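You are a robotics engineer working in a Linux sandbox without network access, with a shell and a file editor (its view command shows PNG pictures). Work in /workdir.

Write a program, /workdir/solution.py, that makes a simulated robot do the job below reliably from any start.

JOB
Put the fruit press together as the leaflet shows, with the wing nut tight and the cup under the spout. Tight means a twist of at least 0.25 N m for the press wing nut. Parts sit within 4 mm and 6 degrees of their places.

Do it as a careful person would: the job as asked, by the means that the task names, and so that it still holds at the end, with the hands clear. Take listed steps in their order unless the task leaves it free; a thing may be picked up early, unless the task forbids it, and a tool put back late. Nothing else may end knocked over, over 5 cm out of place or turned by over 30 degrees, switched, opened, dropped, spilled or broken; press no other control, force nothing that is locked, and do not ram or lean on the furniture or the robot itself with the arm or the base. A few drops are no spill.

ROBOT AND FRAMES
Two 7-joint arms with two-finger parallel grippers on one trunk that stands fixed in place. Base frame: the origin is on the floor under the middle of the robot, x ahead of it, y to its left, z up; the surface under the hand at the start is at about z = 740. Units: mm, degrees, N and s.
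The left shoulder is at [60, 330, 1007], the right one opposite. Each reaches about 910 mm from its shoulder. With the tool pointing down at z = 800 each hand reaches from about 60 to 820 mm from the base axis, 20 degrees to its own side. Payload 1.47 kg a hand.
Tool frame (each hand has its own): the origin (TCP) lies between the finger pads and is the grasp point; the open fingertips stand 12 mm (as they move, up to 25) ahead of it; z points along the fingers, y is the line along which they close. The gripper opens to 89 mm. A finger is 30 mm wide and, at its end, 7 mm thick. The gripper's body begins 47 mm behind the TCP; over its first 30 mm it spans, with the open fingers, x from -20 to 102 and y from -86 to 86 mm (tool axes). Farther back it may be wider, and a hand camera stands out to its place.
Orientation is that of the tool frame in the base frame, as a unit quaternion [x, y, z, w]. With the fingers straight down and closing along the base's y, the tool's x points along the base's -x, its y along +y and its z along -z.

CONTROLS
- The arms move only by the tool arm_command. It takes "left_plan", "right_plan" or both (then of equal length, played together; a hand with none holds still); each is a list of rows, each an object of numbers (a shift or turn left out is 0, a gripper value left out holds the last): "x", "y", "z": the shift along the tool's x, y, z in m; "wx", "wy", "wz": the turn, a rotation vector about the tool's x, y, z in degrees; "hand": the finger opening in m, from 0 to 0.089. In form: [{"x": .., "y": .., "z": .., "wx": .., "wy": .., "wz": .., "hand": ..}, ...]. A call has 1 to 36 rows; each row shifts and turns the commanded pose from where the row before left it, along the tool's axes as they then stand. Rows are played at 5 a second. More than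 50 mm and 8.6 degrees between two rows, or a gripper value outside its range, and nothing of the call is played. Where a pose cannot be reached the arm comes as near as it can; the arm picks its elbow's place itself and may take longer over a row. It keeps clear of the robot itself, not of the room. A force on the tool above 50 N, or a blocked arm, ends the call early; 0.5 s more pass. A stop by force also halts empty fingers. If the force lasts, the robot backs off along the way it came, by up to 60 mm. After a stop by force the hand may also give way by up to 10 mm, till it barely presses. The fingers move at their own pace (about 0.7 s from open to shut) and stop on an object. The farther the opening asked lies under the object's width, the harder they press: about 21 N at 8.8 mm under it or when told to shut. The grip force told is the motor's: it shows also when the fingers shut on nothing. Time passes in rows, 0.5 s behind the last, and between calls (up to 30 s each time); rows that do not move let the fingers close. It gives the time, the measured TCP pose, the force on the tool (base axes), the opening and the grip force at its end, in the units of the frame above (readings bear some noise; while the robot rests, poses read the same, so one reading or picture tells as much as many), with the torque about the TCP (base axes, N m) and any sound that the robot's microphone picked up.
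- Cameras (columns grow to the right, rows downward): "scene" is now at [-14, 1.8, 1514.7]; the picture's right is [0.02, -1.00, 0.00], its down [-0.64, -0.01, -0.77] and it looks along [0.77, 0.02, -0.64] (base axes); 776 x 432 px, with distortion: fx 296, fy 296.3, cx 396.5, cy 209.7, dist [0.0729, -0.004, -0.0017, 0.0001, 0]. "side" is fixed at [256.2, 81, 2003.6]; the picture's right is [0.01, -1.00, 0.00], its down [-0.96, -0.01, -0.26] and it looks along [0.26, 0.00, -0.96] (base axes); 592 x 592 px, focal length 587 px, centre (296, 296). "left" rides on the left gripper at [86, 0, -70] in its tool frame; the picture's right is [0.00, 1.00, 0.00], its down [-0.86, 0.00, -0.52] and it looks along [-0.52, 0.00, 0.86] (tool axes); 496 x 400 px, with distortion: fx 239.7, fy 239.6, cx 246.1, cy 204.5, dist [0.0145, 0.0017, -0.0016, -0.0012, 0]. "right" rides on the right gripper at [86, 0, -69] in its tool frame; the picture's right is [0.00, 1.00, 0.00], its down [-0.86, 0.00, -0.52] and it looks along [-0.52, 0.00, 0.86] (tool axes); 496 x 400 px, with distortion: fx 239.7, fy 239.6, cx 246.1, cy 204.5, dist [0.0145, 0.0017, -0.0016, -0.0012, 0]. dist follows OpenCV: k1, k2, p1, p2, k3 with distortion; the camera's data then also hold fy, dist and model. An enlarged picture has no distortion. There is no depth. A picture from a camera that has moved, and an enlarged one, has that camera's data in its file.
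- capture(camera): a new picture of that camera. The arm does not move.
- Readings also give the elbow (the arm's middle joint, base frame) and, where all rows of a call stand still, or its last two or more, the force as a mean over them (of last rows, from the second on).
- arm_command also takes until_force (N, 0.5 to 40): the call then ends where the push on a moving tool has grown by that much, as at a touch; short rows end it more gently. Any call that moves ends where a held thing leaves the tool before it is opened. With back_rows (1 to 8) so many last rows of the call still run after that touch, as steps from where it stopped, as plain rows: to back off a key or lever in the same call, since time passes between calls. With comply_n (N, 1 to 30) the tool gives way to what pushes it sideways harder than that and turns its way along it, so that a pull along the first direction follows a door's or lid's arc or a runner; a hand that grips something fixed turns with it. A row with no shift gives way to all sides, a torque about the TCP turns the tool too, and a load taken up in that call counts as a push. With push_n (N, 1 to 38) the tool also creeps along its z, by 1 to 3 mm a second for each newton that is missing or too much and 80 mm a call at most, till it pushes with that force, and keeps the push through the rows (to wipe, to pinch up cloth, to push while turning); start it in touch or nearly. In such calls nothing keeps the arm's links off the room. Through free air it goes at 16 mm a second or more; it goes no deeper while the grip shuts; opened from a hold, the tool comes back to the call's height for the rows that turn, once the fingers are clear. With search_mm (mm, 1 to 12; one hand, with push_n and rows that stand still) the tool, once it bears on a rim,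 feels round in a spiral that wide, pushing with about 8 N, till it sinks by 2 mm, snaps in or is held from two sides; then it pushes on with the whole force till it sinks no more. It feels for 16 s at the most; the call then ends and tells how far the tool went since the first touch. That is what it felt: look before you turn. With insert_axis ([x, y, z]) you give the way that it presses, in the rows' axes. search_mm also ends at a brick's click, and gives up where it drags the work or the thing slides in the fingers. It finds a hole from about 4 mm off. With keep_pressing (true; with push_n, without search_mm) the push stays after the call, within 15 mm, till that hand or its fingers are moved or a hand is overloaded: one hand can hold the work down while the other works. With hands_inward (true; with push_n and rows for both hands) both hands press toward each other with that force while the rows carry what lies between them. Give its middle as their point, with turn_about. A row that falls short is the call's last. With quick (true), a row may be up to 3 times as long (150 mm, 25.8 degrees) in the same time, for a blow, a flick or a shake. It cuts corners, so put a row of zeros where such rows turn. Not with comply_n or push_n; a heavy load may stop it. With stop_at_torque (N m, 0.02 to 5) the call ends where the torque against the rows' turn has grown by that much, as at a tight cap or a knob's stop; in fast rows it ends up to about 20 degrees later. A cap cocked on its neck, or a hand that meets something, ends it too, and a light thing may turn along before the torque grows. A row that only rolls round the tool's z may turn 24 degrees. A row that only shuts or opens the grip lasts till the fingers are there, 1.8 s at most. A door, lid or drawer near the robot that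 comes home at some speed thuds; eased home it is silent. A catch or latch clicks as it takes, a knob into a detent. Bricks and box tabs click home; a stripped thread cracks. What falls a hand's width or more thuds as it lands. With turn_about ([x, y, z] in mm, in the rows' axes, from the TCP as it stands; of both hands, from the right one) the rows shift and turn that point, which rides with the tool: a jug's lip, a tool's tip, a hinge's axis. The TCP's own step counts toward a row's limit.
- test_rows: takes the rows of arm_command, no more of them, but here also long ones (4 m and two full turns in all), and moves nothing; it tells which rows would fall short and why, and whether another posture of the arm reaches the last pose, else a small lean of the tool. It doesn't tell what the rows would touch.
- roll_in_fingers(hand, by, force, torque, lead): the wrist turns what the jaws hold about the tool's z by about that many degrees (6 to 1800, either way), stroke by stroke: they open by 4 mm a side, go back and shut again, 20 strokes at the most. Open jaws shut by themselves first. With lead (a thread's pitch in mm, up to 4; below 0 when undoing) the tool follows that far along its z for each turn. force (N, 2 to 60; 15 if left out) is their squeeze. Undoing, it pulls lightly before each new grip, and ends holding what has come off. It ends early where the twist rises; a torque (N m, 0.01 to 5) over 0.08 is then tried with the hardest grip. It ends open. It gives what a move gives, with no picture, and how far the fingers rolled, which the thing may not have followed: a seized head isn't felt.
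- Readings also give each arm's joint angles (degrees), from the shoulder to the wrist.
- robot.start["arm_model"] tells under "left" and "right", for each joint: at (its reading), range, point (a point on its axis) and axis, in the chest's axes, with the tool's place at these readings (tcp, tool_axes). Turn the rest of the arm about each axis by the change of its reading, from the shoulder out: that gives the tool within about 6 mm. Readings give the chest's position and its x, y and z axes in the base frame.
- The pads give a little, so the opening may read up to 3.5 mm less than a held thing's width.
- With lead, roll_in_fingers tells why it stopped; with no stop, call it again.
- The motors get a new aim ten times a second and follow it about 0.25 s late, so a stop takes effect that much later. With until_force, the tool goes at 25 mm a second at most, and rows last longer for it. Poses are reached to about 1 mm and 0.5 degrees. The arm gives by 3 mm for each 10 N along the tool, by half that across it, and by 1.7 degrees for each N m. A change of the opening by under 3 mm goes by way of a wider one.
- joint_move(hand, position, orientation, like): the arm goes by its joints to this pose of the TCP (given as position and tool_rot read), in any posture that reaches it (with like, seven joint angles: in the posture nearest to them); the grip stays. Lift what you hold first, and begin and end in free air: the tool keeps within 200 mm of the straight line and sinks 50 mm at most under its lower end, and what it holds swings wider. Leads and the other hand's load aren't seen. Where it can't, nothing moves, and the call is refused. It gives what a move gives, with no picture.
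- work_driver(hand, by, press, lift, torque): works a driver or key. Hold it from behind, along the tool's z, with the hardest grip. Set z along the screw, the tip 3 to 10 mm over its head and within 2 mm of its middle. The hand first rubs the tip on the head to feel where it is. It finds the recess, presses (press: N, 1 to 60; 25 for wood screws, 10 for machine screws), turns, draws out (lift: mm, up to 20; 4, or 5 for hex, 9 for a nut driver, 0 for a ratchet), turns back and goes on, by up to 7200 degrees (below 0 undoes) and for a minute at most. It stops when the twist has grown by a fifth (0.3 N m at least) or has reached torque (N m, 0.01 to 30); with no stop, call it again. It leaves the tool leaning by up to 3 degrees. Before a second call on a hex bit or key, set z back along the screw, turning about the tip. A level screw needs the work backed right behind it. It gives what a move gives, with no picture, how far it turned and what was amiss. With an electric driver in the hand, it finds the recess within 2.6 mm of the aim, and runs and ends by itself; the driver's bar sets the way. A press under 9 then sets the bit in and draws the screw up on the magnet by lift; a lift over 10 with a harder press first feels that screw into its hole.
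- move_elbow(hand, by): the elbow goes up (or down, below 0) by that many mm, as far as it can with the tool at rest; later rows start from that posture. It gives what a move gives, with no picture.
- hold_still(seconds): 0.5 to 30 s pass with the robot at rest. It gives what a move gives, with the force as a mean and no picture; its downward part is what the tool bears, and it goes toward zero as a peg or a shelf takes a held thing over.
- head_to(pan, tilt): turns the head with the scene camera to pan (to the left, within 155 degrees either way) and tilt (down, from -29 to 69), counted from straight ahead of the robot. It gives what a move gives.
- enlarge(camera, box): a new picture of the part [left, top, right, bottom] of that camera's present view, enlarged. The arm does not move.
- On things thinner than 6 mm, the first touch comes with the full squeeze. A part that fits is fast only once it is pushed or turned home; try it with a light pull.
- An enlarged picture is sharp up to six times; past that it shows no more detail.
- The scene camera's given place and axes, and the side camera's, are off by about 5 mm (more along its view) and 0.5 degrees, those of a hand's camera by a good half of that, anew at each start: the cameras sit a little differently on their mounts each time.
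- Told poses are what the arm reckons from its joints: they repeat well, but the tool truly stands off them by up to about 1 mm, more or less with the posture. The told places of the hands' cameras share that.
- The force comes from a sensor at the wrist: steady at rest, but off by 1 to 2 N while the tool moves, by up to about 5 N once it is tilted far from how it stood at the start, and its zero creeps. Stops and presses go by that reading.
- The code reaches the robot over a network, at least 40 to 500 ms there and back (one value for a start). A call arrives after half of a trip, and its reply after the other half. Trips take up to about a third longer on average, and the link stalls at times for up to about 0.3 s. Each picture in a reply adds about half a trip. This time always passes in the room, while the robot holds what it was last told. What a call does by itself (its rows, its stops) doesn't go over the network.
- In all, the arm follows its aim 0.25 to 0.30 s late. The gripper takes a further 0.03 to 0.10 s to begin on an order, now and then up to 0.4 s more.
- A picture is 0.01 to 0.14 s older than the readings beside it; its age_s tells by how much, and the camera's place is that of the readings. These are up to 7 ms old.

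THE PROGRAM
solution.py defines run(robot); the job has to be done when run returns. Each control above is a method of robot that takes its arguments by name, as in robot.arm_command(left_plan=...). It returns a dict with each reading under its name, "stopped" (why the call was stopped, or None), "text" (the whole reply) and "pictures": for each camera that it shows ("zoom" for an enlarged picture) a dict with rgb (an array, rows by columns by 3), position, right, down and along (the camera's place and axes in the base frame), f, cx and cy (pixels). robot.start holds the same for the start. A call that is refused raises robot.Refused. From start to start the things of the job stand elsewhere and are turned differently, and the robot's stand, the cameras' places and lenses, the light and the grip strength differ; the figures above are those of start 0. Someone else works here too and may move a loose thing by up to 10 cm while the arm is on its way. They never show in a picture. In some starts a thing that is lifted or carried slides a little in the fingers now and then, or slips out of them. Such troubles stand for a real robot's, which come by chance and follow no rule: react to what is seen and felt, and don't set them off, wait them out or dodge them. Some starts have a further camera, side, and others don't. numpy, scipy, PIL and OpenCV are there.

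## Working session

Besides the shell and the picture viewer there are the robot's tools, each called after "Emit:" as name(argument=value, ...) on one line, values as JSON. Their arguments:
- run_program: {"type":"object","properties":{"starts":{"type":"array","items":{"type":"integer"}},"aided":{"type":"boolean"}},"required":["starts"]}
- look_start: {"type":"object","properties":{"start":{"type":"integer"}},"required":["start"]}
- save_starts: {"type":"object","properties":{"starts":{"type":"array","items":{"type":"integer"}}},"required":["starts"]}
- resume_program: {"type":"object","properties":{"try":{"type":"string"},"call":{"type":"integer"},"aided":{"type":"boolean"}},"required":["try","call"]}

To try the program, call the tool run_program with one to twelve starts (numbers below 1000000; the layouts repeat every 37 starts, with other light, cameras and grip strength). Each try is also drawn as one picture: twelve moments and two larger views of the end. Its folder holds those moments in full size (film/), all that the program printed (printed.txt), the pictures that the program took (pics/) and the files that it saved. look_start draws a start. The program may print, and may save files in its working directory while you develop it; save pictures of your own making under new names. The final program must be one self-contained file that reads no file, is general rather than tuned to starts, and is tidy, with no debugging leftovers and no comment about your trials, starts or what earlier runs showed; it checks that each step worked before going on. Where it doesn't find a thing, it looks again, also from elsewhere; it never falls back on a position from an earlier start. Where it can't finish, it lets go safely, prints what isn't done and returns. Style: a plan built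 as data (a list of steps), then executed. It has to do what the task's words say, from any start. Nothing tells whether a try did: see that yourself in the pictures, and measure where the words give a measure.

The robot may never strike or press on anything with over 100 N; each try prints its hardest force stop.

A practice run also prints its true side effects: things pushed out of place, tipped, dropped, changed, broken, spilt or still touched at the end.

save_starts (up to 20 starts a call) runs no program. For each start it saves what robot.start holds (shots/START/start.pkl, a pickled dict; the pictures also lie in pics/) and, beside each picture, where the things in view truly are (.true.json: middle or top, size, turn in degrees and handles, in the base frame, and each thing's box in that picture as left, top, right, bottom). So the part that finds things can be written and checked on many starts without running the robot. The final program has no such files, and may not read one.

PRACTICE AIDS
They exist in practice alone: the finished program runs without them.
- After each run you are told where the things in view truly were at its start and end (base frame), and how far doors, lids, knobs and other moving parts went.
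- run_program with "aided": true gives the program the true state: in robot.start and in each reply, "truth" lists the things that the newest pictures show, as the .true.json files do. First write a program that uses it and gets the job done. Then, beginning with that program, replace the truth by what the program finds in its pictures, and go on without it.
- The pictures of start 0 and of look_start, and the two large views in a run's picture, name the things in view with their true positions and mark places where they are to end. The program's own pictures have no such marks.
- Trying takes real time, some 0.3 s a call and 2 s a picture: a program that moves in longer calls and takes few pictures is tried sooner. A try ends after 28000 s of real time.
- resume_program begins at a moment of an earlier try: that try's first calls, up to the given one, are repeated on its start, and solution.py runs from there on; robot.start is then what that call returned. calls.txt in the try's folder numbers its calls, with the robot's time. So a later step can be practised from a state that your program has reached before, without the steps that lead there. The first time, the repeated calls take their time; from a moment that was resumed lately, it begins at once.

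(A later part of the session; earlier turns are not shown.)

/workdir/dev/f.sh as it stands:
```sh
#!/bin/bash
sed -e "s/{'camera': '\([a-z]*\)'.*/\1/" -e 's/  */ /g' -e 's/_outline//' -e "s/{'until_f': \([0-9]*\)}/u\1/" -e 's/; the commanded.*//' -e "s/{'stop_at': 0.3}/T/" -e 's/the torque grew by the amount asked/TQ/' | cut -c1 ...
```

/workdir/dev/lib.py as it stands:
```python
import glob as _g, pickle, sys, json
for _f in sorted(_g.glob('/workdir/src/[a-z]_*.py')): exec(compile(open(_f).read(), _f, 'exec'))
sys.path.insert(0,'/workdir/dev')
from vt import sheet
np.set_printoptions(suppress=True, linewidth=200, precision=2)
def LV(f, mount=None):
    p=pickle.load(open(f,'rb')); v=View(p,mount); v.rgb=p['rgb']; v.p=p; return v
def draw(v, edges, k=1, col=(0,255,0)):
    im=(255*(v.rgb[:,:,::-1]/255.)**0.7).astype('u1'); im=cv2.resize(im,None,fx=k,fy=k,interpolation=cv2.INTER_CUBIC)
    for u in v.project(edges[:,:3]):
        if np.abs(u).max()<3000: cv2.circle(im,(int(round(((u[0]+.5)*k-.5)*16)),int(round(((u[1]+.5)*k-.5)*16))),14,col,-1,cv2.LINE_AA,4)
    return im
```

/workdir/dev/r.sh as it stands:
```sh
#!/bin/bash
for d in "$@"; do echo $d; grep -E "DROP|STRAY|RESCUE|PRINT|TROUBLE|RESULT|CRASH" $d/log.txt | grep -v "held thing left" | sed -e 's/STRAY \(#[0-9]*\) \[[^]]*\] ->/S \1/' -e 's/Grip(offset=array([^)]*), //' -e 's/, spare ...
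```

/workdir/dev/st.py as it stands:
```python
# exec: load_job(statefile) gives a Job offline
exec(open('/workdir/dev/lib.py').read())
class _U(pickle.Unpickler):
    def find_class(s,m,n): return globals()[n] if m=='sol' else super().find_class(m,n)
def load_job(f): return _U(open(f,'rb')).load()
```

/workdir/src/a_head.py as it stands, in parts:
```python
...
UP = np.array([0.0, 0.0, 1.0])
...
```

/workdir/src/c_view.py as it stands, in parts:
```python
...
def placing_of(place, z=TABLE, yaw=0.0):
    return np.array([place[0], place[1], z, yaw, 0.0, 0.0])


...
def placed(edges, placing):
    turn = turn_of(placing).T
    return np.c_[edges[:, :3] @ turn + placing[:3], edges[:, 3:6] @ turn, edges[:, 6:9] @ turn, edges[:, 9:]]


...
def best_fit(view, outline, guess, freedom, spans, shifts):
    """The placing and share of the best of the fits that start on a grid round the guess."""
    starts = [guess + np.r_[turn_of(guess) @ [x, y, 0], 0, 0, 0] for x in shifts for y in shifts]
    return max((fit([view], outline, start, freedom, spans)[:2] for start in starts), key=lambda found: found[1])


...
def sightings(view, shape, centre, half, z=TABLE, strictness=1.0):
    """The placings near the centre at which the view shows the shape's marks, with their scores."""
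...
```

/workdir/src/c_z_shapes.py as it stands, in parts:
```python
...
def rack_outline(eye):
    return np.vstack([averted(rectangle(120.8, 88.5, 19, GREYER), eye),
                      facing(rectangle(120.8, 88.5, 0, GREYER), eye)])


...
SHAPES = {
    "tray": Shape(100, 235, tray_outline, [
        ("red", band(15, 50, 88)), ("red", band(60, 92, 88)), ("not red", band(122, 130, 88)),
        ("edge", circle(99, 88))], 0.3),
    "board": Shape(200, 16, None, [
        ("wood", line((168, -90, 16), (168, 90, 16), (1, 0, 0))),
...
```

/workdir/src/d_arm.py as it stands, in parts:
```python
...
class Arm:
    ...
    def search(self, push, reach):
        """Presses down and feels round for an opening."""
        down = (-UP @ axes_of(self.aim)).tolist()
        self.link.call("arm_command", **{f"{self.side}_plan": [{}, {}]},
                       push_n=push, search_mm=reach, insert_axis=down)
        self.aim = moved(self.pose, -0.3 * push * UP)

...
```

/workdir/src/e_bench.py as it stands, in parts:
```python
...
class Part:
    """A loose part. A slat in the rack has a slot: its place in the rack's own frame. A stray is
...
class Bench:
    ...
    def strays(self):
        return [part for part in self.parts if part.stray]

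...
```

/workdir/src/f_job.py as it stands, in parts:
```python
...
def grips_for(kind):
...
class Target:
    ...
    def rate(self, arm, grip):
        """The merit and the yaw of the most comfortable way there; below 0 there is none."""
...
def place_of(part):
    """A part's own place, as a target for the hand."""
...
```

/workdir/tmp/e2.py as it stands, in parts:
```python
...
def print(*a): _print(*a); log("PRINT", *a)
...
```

```bash
cd /workdir; dev/r.sh runs/031* | grep -v "no slat is\|no washer\|rack is not" | awk '!s[$0]++' | cut -c1-120 | head -70; grep -B3 "rack is not" runs/031_start79/log.txt | head -12 | dev/f.sh
```

```text
runs/031_start76
PRINT put spacer 1 on the spindle: the spacer has been moved
DROP spacer [467 3 908.]
 S #117 [550 -34 739 -59 -1 0.9] 0.82 tilt 2 | truth spacer block [ -31 -201 -0.7] 0
DROP slat [ 443 258 1084.]
 S #179 [366 222 845 120 82 82.6] 0.75 tilt 89 | [-0 2 -1.6] 89
 S #298 [366 222 846 126 82 88 ] 0.72 tilt 90 | [-0 1 -1.5] 89
 S #306 [366 221 850 142 81 103.6] 0.75 tilt 92 | [-0 1 0.8] 89
 S #330 [456 293 847 137 80 -80.8] 0.77 tilt 89 | [-0 1 0.4] 89
 S #353 [457 293 847 132 83 -85.6] 0.75 tilt 90 | [ 0 1 -0.1] 89
 S #376 [456 293 847 131 82 -87.1] 0.73 tilt 90 | [-0 2 -0.4] 89
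 S #400 [457 293 847 135 86 -83.1] 0.77 tilt 90 | [ 0 1 -0.1] 89
PRINT GAVE UP stand slat 12 in its pocket
runs/031_start79
DROP plate [ 458 92 1016.]
 S #57 [ 439 40 756 -109 0 -0.2] 0.82 tilt 0 | truth pressing plate [-0 0 0.2] 0
DROP spacer [ 458 135 1020.]
 S #96 [413 99 756 147 -0 0.6] 0.90 tilt 1 | truth spacer block [-0 0 0.1] 0
 S #147 [409 103 755 132 -0 0.8] 0.88 tilt 1 | truth spacer block [ 0 0 -0.6] 0
DROP spacer [ 511 162 1048.]
 S #209 [ 369 -228 739 -69 0 0.1] 0.90 tilt 0 | truth spacer block [ -39 -331 -16.9] 0
PRINT GAVE UP stand slat 1 in its pocket
runs/031_start82
DROP spacer [ 412 198 1020.]
 S #89 [407 200 855 160 0 0.2] 0.94 tilt 0 | truth spacer block [ 0 -0 -0.3] 0
DROP spacer [ 406 201 1016.]
 S #128 [407 201 915 -54 -0 0 ] 0.93 tilt 0 | truth spacer block [ 0 -0 -0.2] 0
DROP slat [ 465 240 1048.]
 S #187 [464 250 832 -21 0 0.1] 0.77 tilt 0 | [ 0 -0 -0.8] 0
 RESCUE left lean=0, width=10, low=99, skew=0 worth 4
DROP slat [480 410 975.]
 S #291 [541 315 744 113 -1 90.2] 0.92 tilt 90 | [ 0 -0 -0.3] 90
 RESCUE left lean=-62, width=29, low=31, skew=90 worth -4
DROP washer [ 384 348 1069.]
 S #387 [362 368 738 102 0 -4.2] 0.92 tilt 4 | [ -9 105 -129.6] 1
 S #396 [362 368 738 102 0 -3.7] 0.89 tilt 4 | [ -9 105 -129.3] 1
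 S #413 [362 368 738 102 0 -3.9] 0.93 tilt 4 | [ -9 105 -129.8] 1
 S #430 [362 368 738 102 0 -3.9] 0.94 tilt 4 | [ -9 105 -129.7] 1
 S #447 [362 368 739 102 0 -3.8] 0.92 tilt 4 | [ -9 104 -128.7] 1
 S #464 [362 368 738 102 0 -3.8] 0.93 tilt 4 | [ -9 105 -129.7] 1
PRINT GAVE UP put the washer on the spindle
runs/031_start85
DROP slat [ 375 97 1077.]
 S #240 [475 522 750 178 78 -90.6] 0.44 tilt 90 | [ 71 234 -122.7] 0
 S #257 [312 426 749 2 83 93 ] 0.47 tilt 90 | [ -55 147 -124 ] 0
 S #266 [312 339 749 -1 82 -90.5] 0.38 tilt 90 | [ -54 174 -123.8] 0
 S #275 [312 371 749 0 82 -89 ] 0.40 tilt 90 | [ -54 207 -123.4] 0
 S #330 [ 474 421 769 -154 79 115.6] 0.30 tilt 94 | [ 71 248 -107.9] 0
 S #336 [475 506 750 179 77 -90.2] 0.43 tilt 90 | [ 71 218 -122.4] 0
 S #353 [311 312 748 1 83 -87.7] 0.46 tilt 90 | [ -55 147 -124.2] 0
 S #362 [312 340 747 9 82 -79.4] 0.43 tilt 89 | [ -54 176 -123.8] 0
 S #371 [313 368 749 -0 81 -90.4] 0.42 tilt 90 | [ -54 203 -123.7] 0
 S #428 [474 419 750 179 78 89.9] 0.44 tilt 90 | [ 71 245 -123 ] 0
 S #434 [474 512 750 179 76 -89.7] 0.42 tilt 90 | [ 71 224 -122.8] 0
 S #451 [311 311 748 0 83 -88.6] 0.44 tilt 90 | [ -55 147 -124.1] 0
 S #459 [312 341 748 2 82 -87.3] 0.42 tilt 90 | [ -55 177 -124.5] 0
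 S #467 [313 372 749 -1 79 -90.4] 0.41 tilt 90 | [ -53 208 -123.4] 0
 S #514 [372 103 814 -32 -1 2.7] 0.67 tilt 3 | [ 1 1 -0.8] 0
DROP hoop [512 -65 914.]
 S #578 [ 556 -175 739 -84 -0 0.2] 0.91 tilt 0 | [ 117 -277 -126.7] 0
PRINT start the wing nut: the nut is not where it was
 S #632 [ 301 612 741 -153 -0 -0.3] 0.79 tilt 1 | [-101 381 -116.5] 0
 #242 t604 l n13 p[504.0, 429.2, 1030.8] e[12.4 0. -0.1] F[0.1, 0.2, 0.0] M[-0.02, 0.0, -0.01] w71.9 
 #243 capture left
 fit rack [489. 317. 740. 0.9 0. 0. ] moved [ 2. -7.7 0. -2.1] share 0.21
PRINT stand slat 1 in its pocket: the rack is not where it was
 #244 t607 l n2 p[504.1, 429.7, 1031.0] e[12.9 0. -0.1] F[0.0, -0.2, -0.2] M[0.04, -0.01, -0.01] w71.9 
 #245 capture left
 fit rack [489.2 303.9 740. 0.9 0. 0. ] moved [ 2.1 -20.8 0. -2.1] share 0.20
PRINT stand slat 1 in its pocket: the rack is not where it was
--
 #255 t628 l n4 p[504.1, 429.6, 1030.0] e[12.6 0. 0. ] F[0.0, 0.0, -0.2] M[-0.01, -0.01, -0.01] w71.9 
 #256 capture left
 fit rack [488.4 316.1 740. 1.6 0. 0. ] moved [ 1.4 -8.6 0. -1.4] share 0.20
```

```bash
cd /workdir && ls runs/031_start76/state* runs/031_start82/state* runs/031_start79/state* | sed 's/.*state_//;s/.pkl//' | tr '\n' ' '; cat > tmp/t4.py <<'EOF'
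exec(open('/workdir/dev/st.py').read())
import re
def last_state(d,n): return load_job(max((f for f in _g.glob(d+'/state_*') if int(re.search(r'_(\d+).pkl',f).group(1))<=n),key=lambda f:int(re.search(r'_(\d+).pkl',f).group(1))))
job=last_state('runs/031_start79',243); b=job.bench; v=LV('runs/031_start79/p243.pkl',b.arms[0].mount)
print(b.rack, sightings(v,SHAPES['rack'],b.rack,130))
print(best_fit(v, rack_outline, b.rack, (5, 5, 0, 3, 0, 0), (5, 3, 1.5), range(-16, 17, 8)))
ims=[draw(v,placed(rack_outline(1000*UP),b.rack))]
job=last_state('runs/031_start82',999); b=job.bench; w=b.strays()[0]; print(w.placing,b.rack,b.press)
for g in grips_for('washer'): print(g.lean,[round(place_of(Part('washer',placing_of(w.placing))).rate(a,g)[0]) for a in b.arms],end='; ')
b.room.things.pop(w)
for g in grips_for('washer'): print(g.lean,[round(place_of(Part('washer',placing_of(w.placing))).rate(a,g)[0]) for a in b.arms],end='; ')
for f in ('runs/031_start82/p377.pkl','runs/031_start82/p378.pkl','runs/031_start82/p379.pkl','runs/031_start76/p177.pkl','runs/031_start76/p179.pkl','runs/031_start76/p175.pkl'):
    try: ims.append(draw(LV(f),np.zeros((0,3))))
    except FileNotFoundError: pass
cv2.imwrite('tmp/s.png',np.hstack([cv2.resize(i,(400,322)) for i in ims[:4]]))
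EOF
python3 tmp/t4.py
```

```text
128 142 155 190 201 212 223 234 245 256 267 278 289 415 52 67 85 120 227 241 29 300 70 100 128 141 152 163 189 209 220 231 243 255 267 293 314 326 340 355 45 470 60 89 [504.11 429.61 740.    90.     0.     0.  ] [(np.float32(0.25811046), array([487.02, 324.7 , 740.  ,   3.  ,   0.  ,   0.  ]))]
(array([503.6 , 431.13, 740.  ,  90.93,   0.  ,   0.  ]), np.float64(0.38768115942028986))
[362.64 368.06 738.31 102.08   0.67  -3.77] [483.01 487.66 740.    63.01   0.     0.  ] [407.1  200.71 740.   269.     0.     0.  ]
0 [-1, -42]; -12 [-1, -1]; -25 [-3, -1]; -38 [-1, -1]; 20 [-3, 0]; 32 [0, -6]; 40 [-13, -2]; 0 [-1, -42]; -12 [-1, -1]; -25 [-3, -1]; -38 [-1, -1]; 20 [-3, 0]; 32 [0, -6]; 40 [-13, -2]; 
```

View /workdir/tmp/s.png

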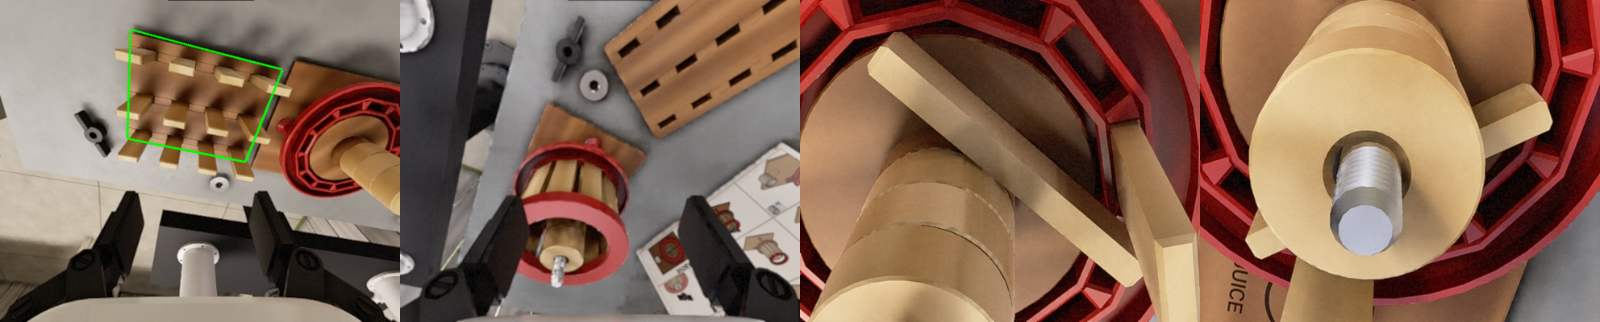

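```bash
cd /workdir && wc src/*.py && ls dev tmp | head -120
```

```text
   108    394   3070 src/a_head.py
    90    523   3639 src/b_room.py
   272   1674  13336 src/c_view.py
   158    874   7300 src/c_z_shapes.py
   202   1284  11106 src/c_zz_strays.py
   325   1735  15680 src/d_arm.py
   336   1784  16395 src/e_bench.py
   417   2293  19764 src/f_job.py
   299   1287  13383 src/g_steps.py
  2207  11848 103673 total
dev:
drop.py
drops.py
dry.py
dryall.sh
drysteps.py
e.py
f.sh
inj.py
kin.py
layouts.py
lg.sh
lib.py
log.py
mk.sh
pics.py
pk.py
r.sh
res.py
shape.py
st.py
sub.py
surv.py
vt.py
xcore.py

tmp:
a0
a1
c41.py
cal.py
caltest.py
cr.py
cr2.py
d1.txt
d2.txt
dr.py
dr2.py
dr3.py
dr4.py
dr5.py
dr6.py
dr7.py
dr8.py
e1.py
e2.py
e3.py
ed1.py
ed2.py
ed3.py
ed4.py
ed5.py
ed6.py
found_024.pkl
found_025.pkl
ih.py
k1.py
k2.py
k3.py
layouts.pkl
lying.pkl
m0.png
m1.png
mont.py
n.py
n2.py
n3.py
n4.py
o.py
s.png
s1.png
seat.py
src_023
src_026
sz.py
t.py
t1.py
t2.py
t3.py
t4.py
t5.py
t9.py
```

```bash
cd /workdir && cat src/a_head.py src/b_room.py
```

```text
"""Puts the fruit press together in the order of its leaflet.

Lengths are in mm and angles in degrees, in the robot's base frame. A pose is an array
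[x, y, z, yaw, lean, roll]: yaw is the heading of the tool's x (the camera's side), lean tips the
hand's body toward that side, and roll turns it about its x. With both zero the tool points down.
"""
import contextlib
import itertools
import math
from collections.abc import Callable, Sequence
from dataclasses import astuple, dataclass, field, replace

import cv2
import numpy as np
from scipy.ndimage import gaussian_filter1d
from scipy.optimize import least_squares
from scipy.spatial.transform import Rotation

TABLE = 740.0
BOARD_TOP = 756.0
TRAY_FLOOR = 816.0
POCKET_TOP = 834.0
POCKET_RADIUS = 70.0
SPINDLE_TOP = 975.0
HOOP_FOOT = 919.0
NUT_START = 969.5
NUT_SEAT = 958.0
PITCH = 2.0
CUP_DISTANCE = 145.0
UP = np.array([0.0, 0.0, 1.0])


class Trouble(Exception):
    """An action did not have the result that it should have."""


# ---------------------------------------------------------------------------- geometry

def wrap(angle, period=360.0):
    return (angle + period / 2) % period - period / 2


def heading(angle):
    angle = np.radians(angle)
    return np.stack([np.cos(angle), np.sin(angle), np.zeros_like(angle)], -1)


def bearing(vector):
    return np.degrees(np.arctan2(vector[..., 1], vector[..., 0]))


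def length(vector):
    return np.linalg.norm(vector, axis=-1)


def unit(vector):
    return vector / np.maximum(length(vector), 1e-9)[..., None]


def dot(a, b):
    return (a * b).sum(-1)


def angle_between(a, b):
    return np.degrees(np.arccos(np.clip(dot(unit(a), unit(b)), -1, 1)))


def square_to(vector, axis):
    return unit(vector - dot(vector, axis)[..., None] * axis)


def at(place, z):
    return np.array([place[0], place[1], z], float)


def pose_of(position, yaw=0.0, lean=0.0):
    return np.array([*position, yaw, lean, 0.0], float)


def moved(pose, shift):
    return pose + np.r_[shift, 0.0, 0.0, 0.0]


def axes_of(pose):
    """The tool's axes, as columns, for one pose or for many."""
    return Rotation.from_euler("ZYX", pose[..., 3:] + [0, 0, 180], degrees=True).as_matrix()


def tipped(pose, tilt, pivot):
    """The pose turned about the pivot by a rotation vector of the base frame."""
    if not np.any(tilt):
        return pose
    turn = Rotation.from_rotvec(tilt, degrees=True)
    angles = (turn * Rotation.from_matrix(axes_of(pose))).as_euler("ZYX", degrees=True) - [0, 0, 180]
    return np.r_[pivot + turn.apply(pose[:3] - pivot), pose[3:] + wrap(angles - pose[3:])]


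def sweep(first, last, step):
    """Evenly spaced values up to the last, the first left out."""
    return np.linspace(first, last, 1 + max(1, math.ceil(abs(last - first) / step)))[1:]


def between(start, end, step, turn):
    """Poses along a straight move, its start left out."""
    change = end - start
    count = max(1, math.ceil(max(length(change[:3]) / step, np.abs(change[3:]).sum() / turn)))
    return start + np.arange(1, count + 1)[:, None] / count * change


# ---------------------------------------------------------------------------- shapes and room

def loft(*sections, spacing=18.0):
    """Points on a solid with rectangular sections (z, x from, x to, y from, y to)."""
    points = []
    for first, last in itertools.pairwise(np.array(sections, float)):
        layers = math.ceil(abs(last[0] - first[0]) / spacing) + 1
        for z, x0, x1, y0, y1 in np.linspace(first, last, layers):
            xs = np.linspace(x0, x1, math.ceil(abs(x1 - x0) / spacing) + 1)
            ys = np.linspace(y0, y1, math.ceil(abs(y1 - y0) / spacing) + 1)
            points += [(x, y, z) for x in xs for y in ys if x in (x0, x1) or y in (y0, y1)]
    return np.array(points)


HAND_BODY = np.vstack([
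    loft((-48, -19, 27, -50, 50), (-100, -30, 33, -50, 50), (-192, -37, 37, -46, 46), spacing=26),
    loft((-83, -56, -32, -16, 16), (-122, -56, -32, -16, 16)),
    loft((-68, 88, 98, -14, 14), (-84, 76, 110, -14, 14), (-100, 84, 102, -14, 14)),
    [(x, 0, -48) for x in (-8, 4, 16)] + [(50, 0, -112), (66, 0, -101)],
])


def fingertip(opening):
    """How far the fingertips stand ahead of the TCP."""
    return math.sqrt(55 ** 2 - (opening / 2 - 8.6) ** 2) - 29.7


def hand_points(opening):
    gap, tip = opening / 2, fingertip(opening)
    finger = np.vstack([
        loft((tip, -16, 16, gap, gap + 7), (tip - 10, -16, 16, gap, gap + 14),
             (tip - 46, -16, 16, gap, gap + 18)),
        loft((tip - 46, -7, 7, gap + 18, gap + 20), (-36 - gap * 0.76, -7, 7, 50, 53 + gap * 0.74)),
    ])
    return np.vstack([HAND_BODY, finger, finger * [1, -1, 1]])


@dataclass
class Prism:
    """An upright obstacle: a rectangle of these half sides, grown by a radius."""
    place: np.ndarray
    top: float
    radius: float = 0.0
    half: tuple = (0.0, 0.0)
    yaw: float = 0.0

    def distance(self, points):
        x, y = points[..., 0] - self.place[0], points[..., 1] - self.place[1]
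        cos, sin, _ = heading(self.yaw)
        along = np.maximum(np.abs(x * cos + y * sin) - self.half[0], 0)
        across = np.maximum(np.abs(y * cos - x * sin) - self.half[1], 0)
        beside, above = np.hypot(along, across) - self.radius, points[..., 2] - self.top
        return np.where(above > 0, np.hypot(np.maximum(beside, 0), above), np.maximum(beside, above))


@dataclass
class Leaflet:
    """The leaflet, which leans back from its foot line; yaw is the way that it leans."""
    place: np.ndarray
    yaw: float
    half_width: float = 230.0
    top: float = 1005.0

    def distance(self, points):
        offset = points - at(self.place, TABLE)
        ahead = offset @ (0.5 * UP - 0.866 * heading(self.yaw))
        beside = np.abs(offset @ heading(self.yaw + 90)) - self.half_width
        return np.maximum(np.maximum(ahead, beside), points[..., 2] - self.top)


@dataclass
class Room:
    """What the arms have to keep clear of, by name."""
    things: dict = field(default_factory=dict)
    wall: float = -math.inf

    def clearance(self, points, radii, ignore=()):
        """The least gap for each set of balls (points: poses by balls by 3)."""
        gap = points[..., 1] - self.wall
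        if "table" not in ignore:
            gap = np.minimum(gap, points[..., 2] - TABLE)
        gap = gap - radii
        low = (points[..., 2] - radii).min(0, initial=math.inf)
        for name, solids in self.things.items():
            for solid in solids if name not in ignore else ():
                near = low < solid.top + 40
                gap[:, near] = np.minimum(gap[:, near], solid.distance(points[:, near]) - radii[near])
        return np.minimum(gap.min(-1), 40.0)
```

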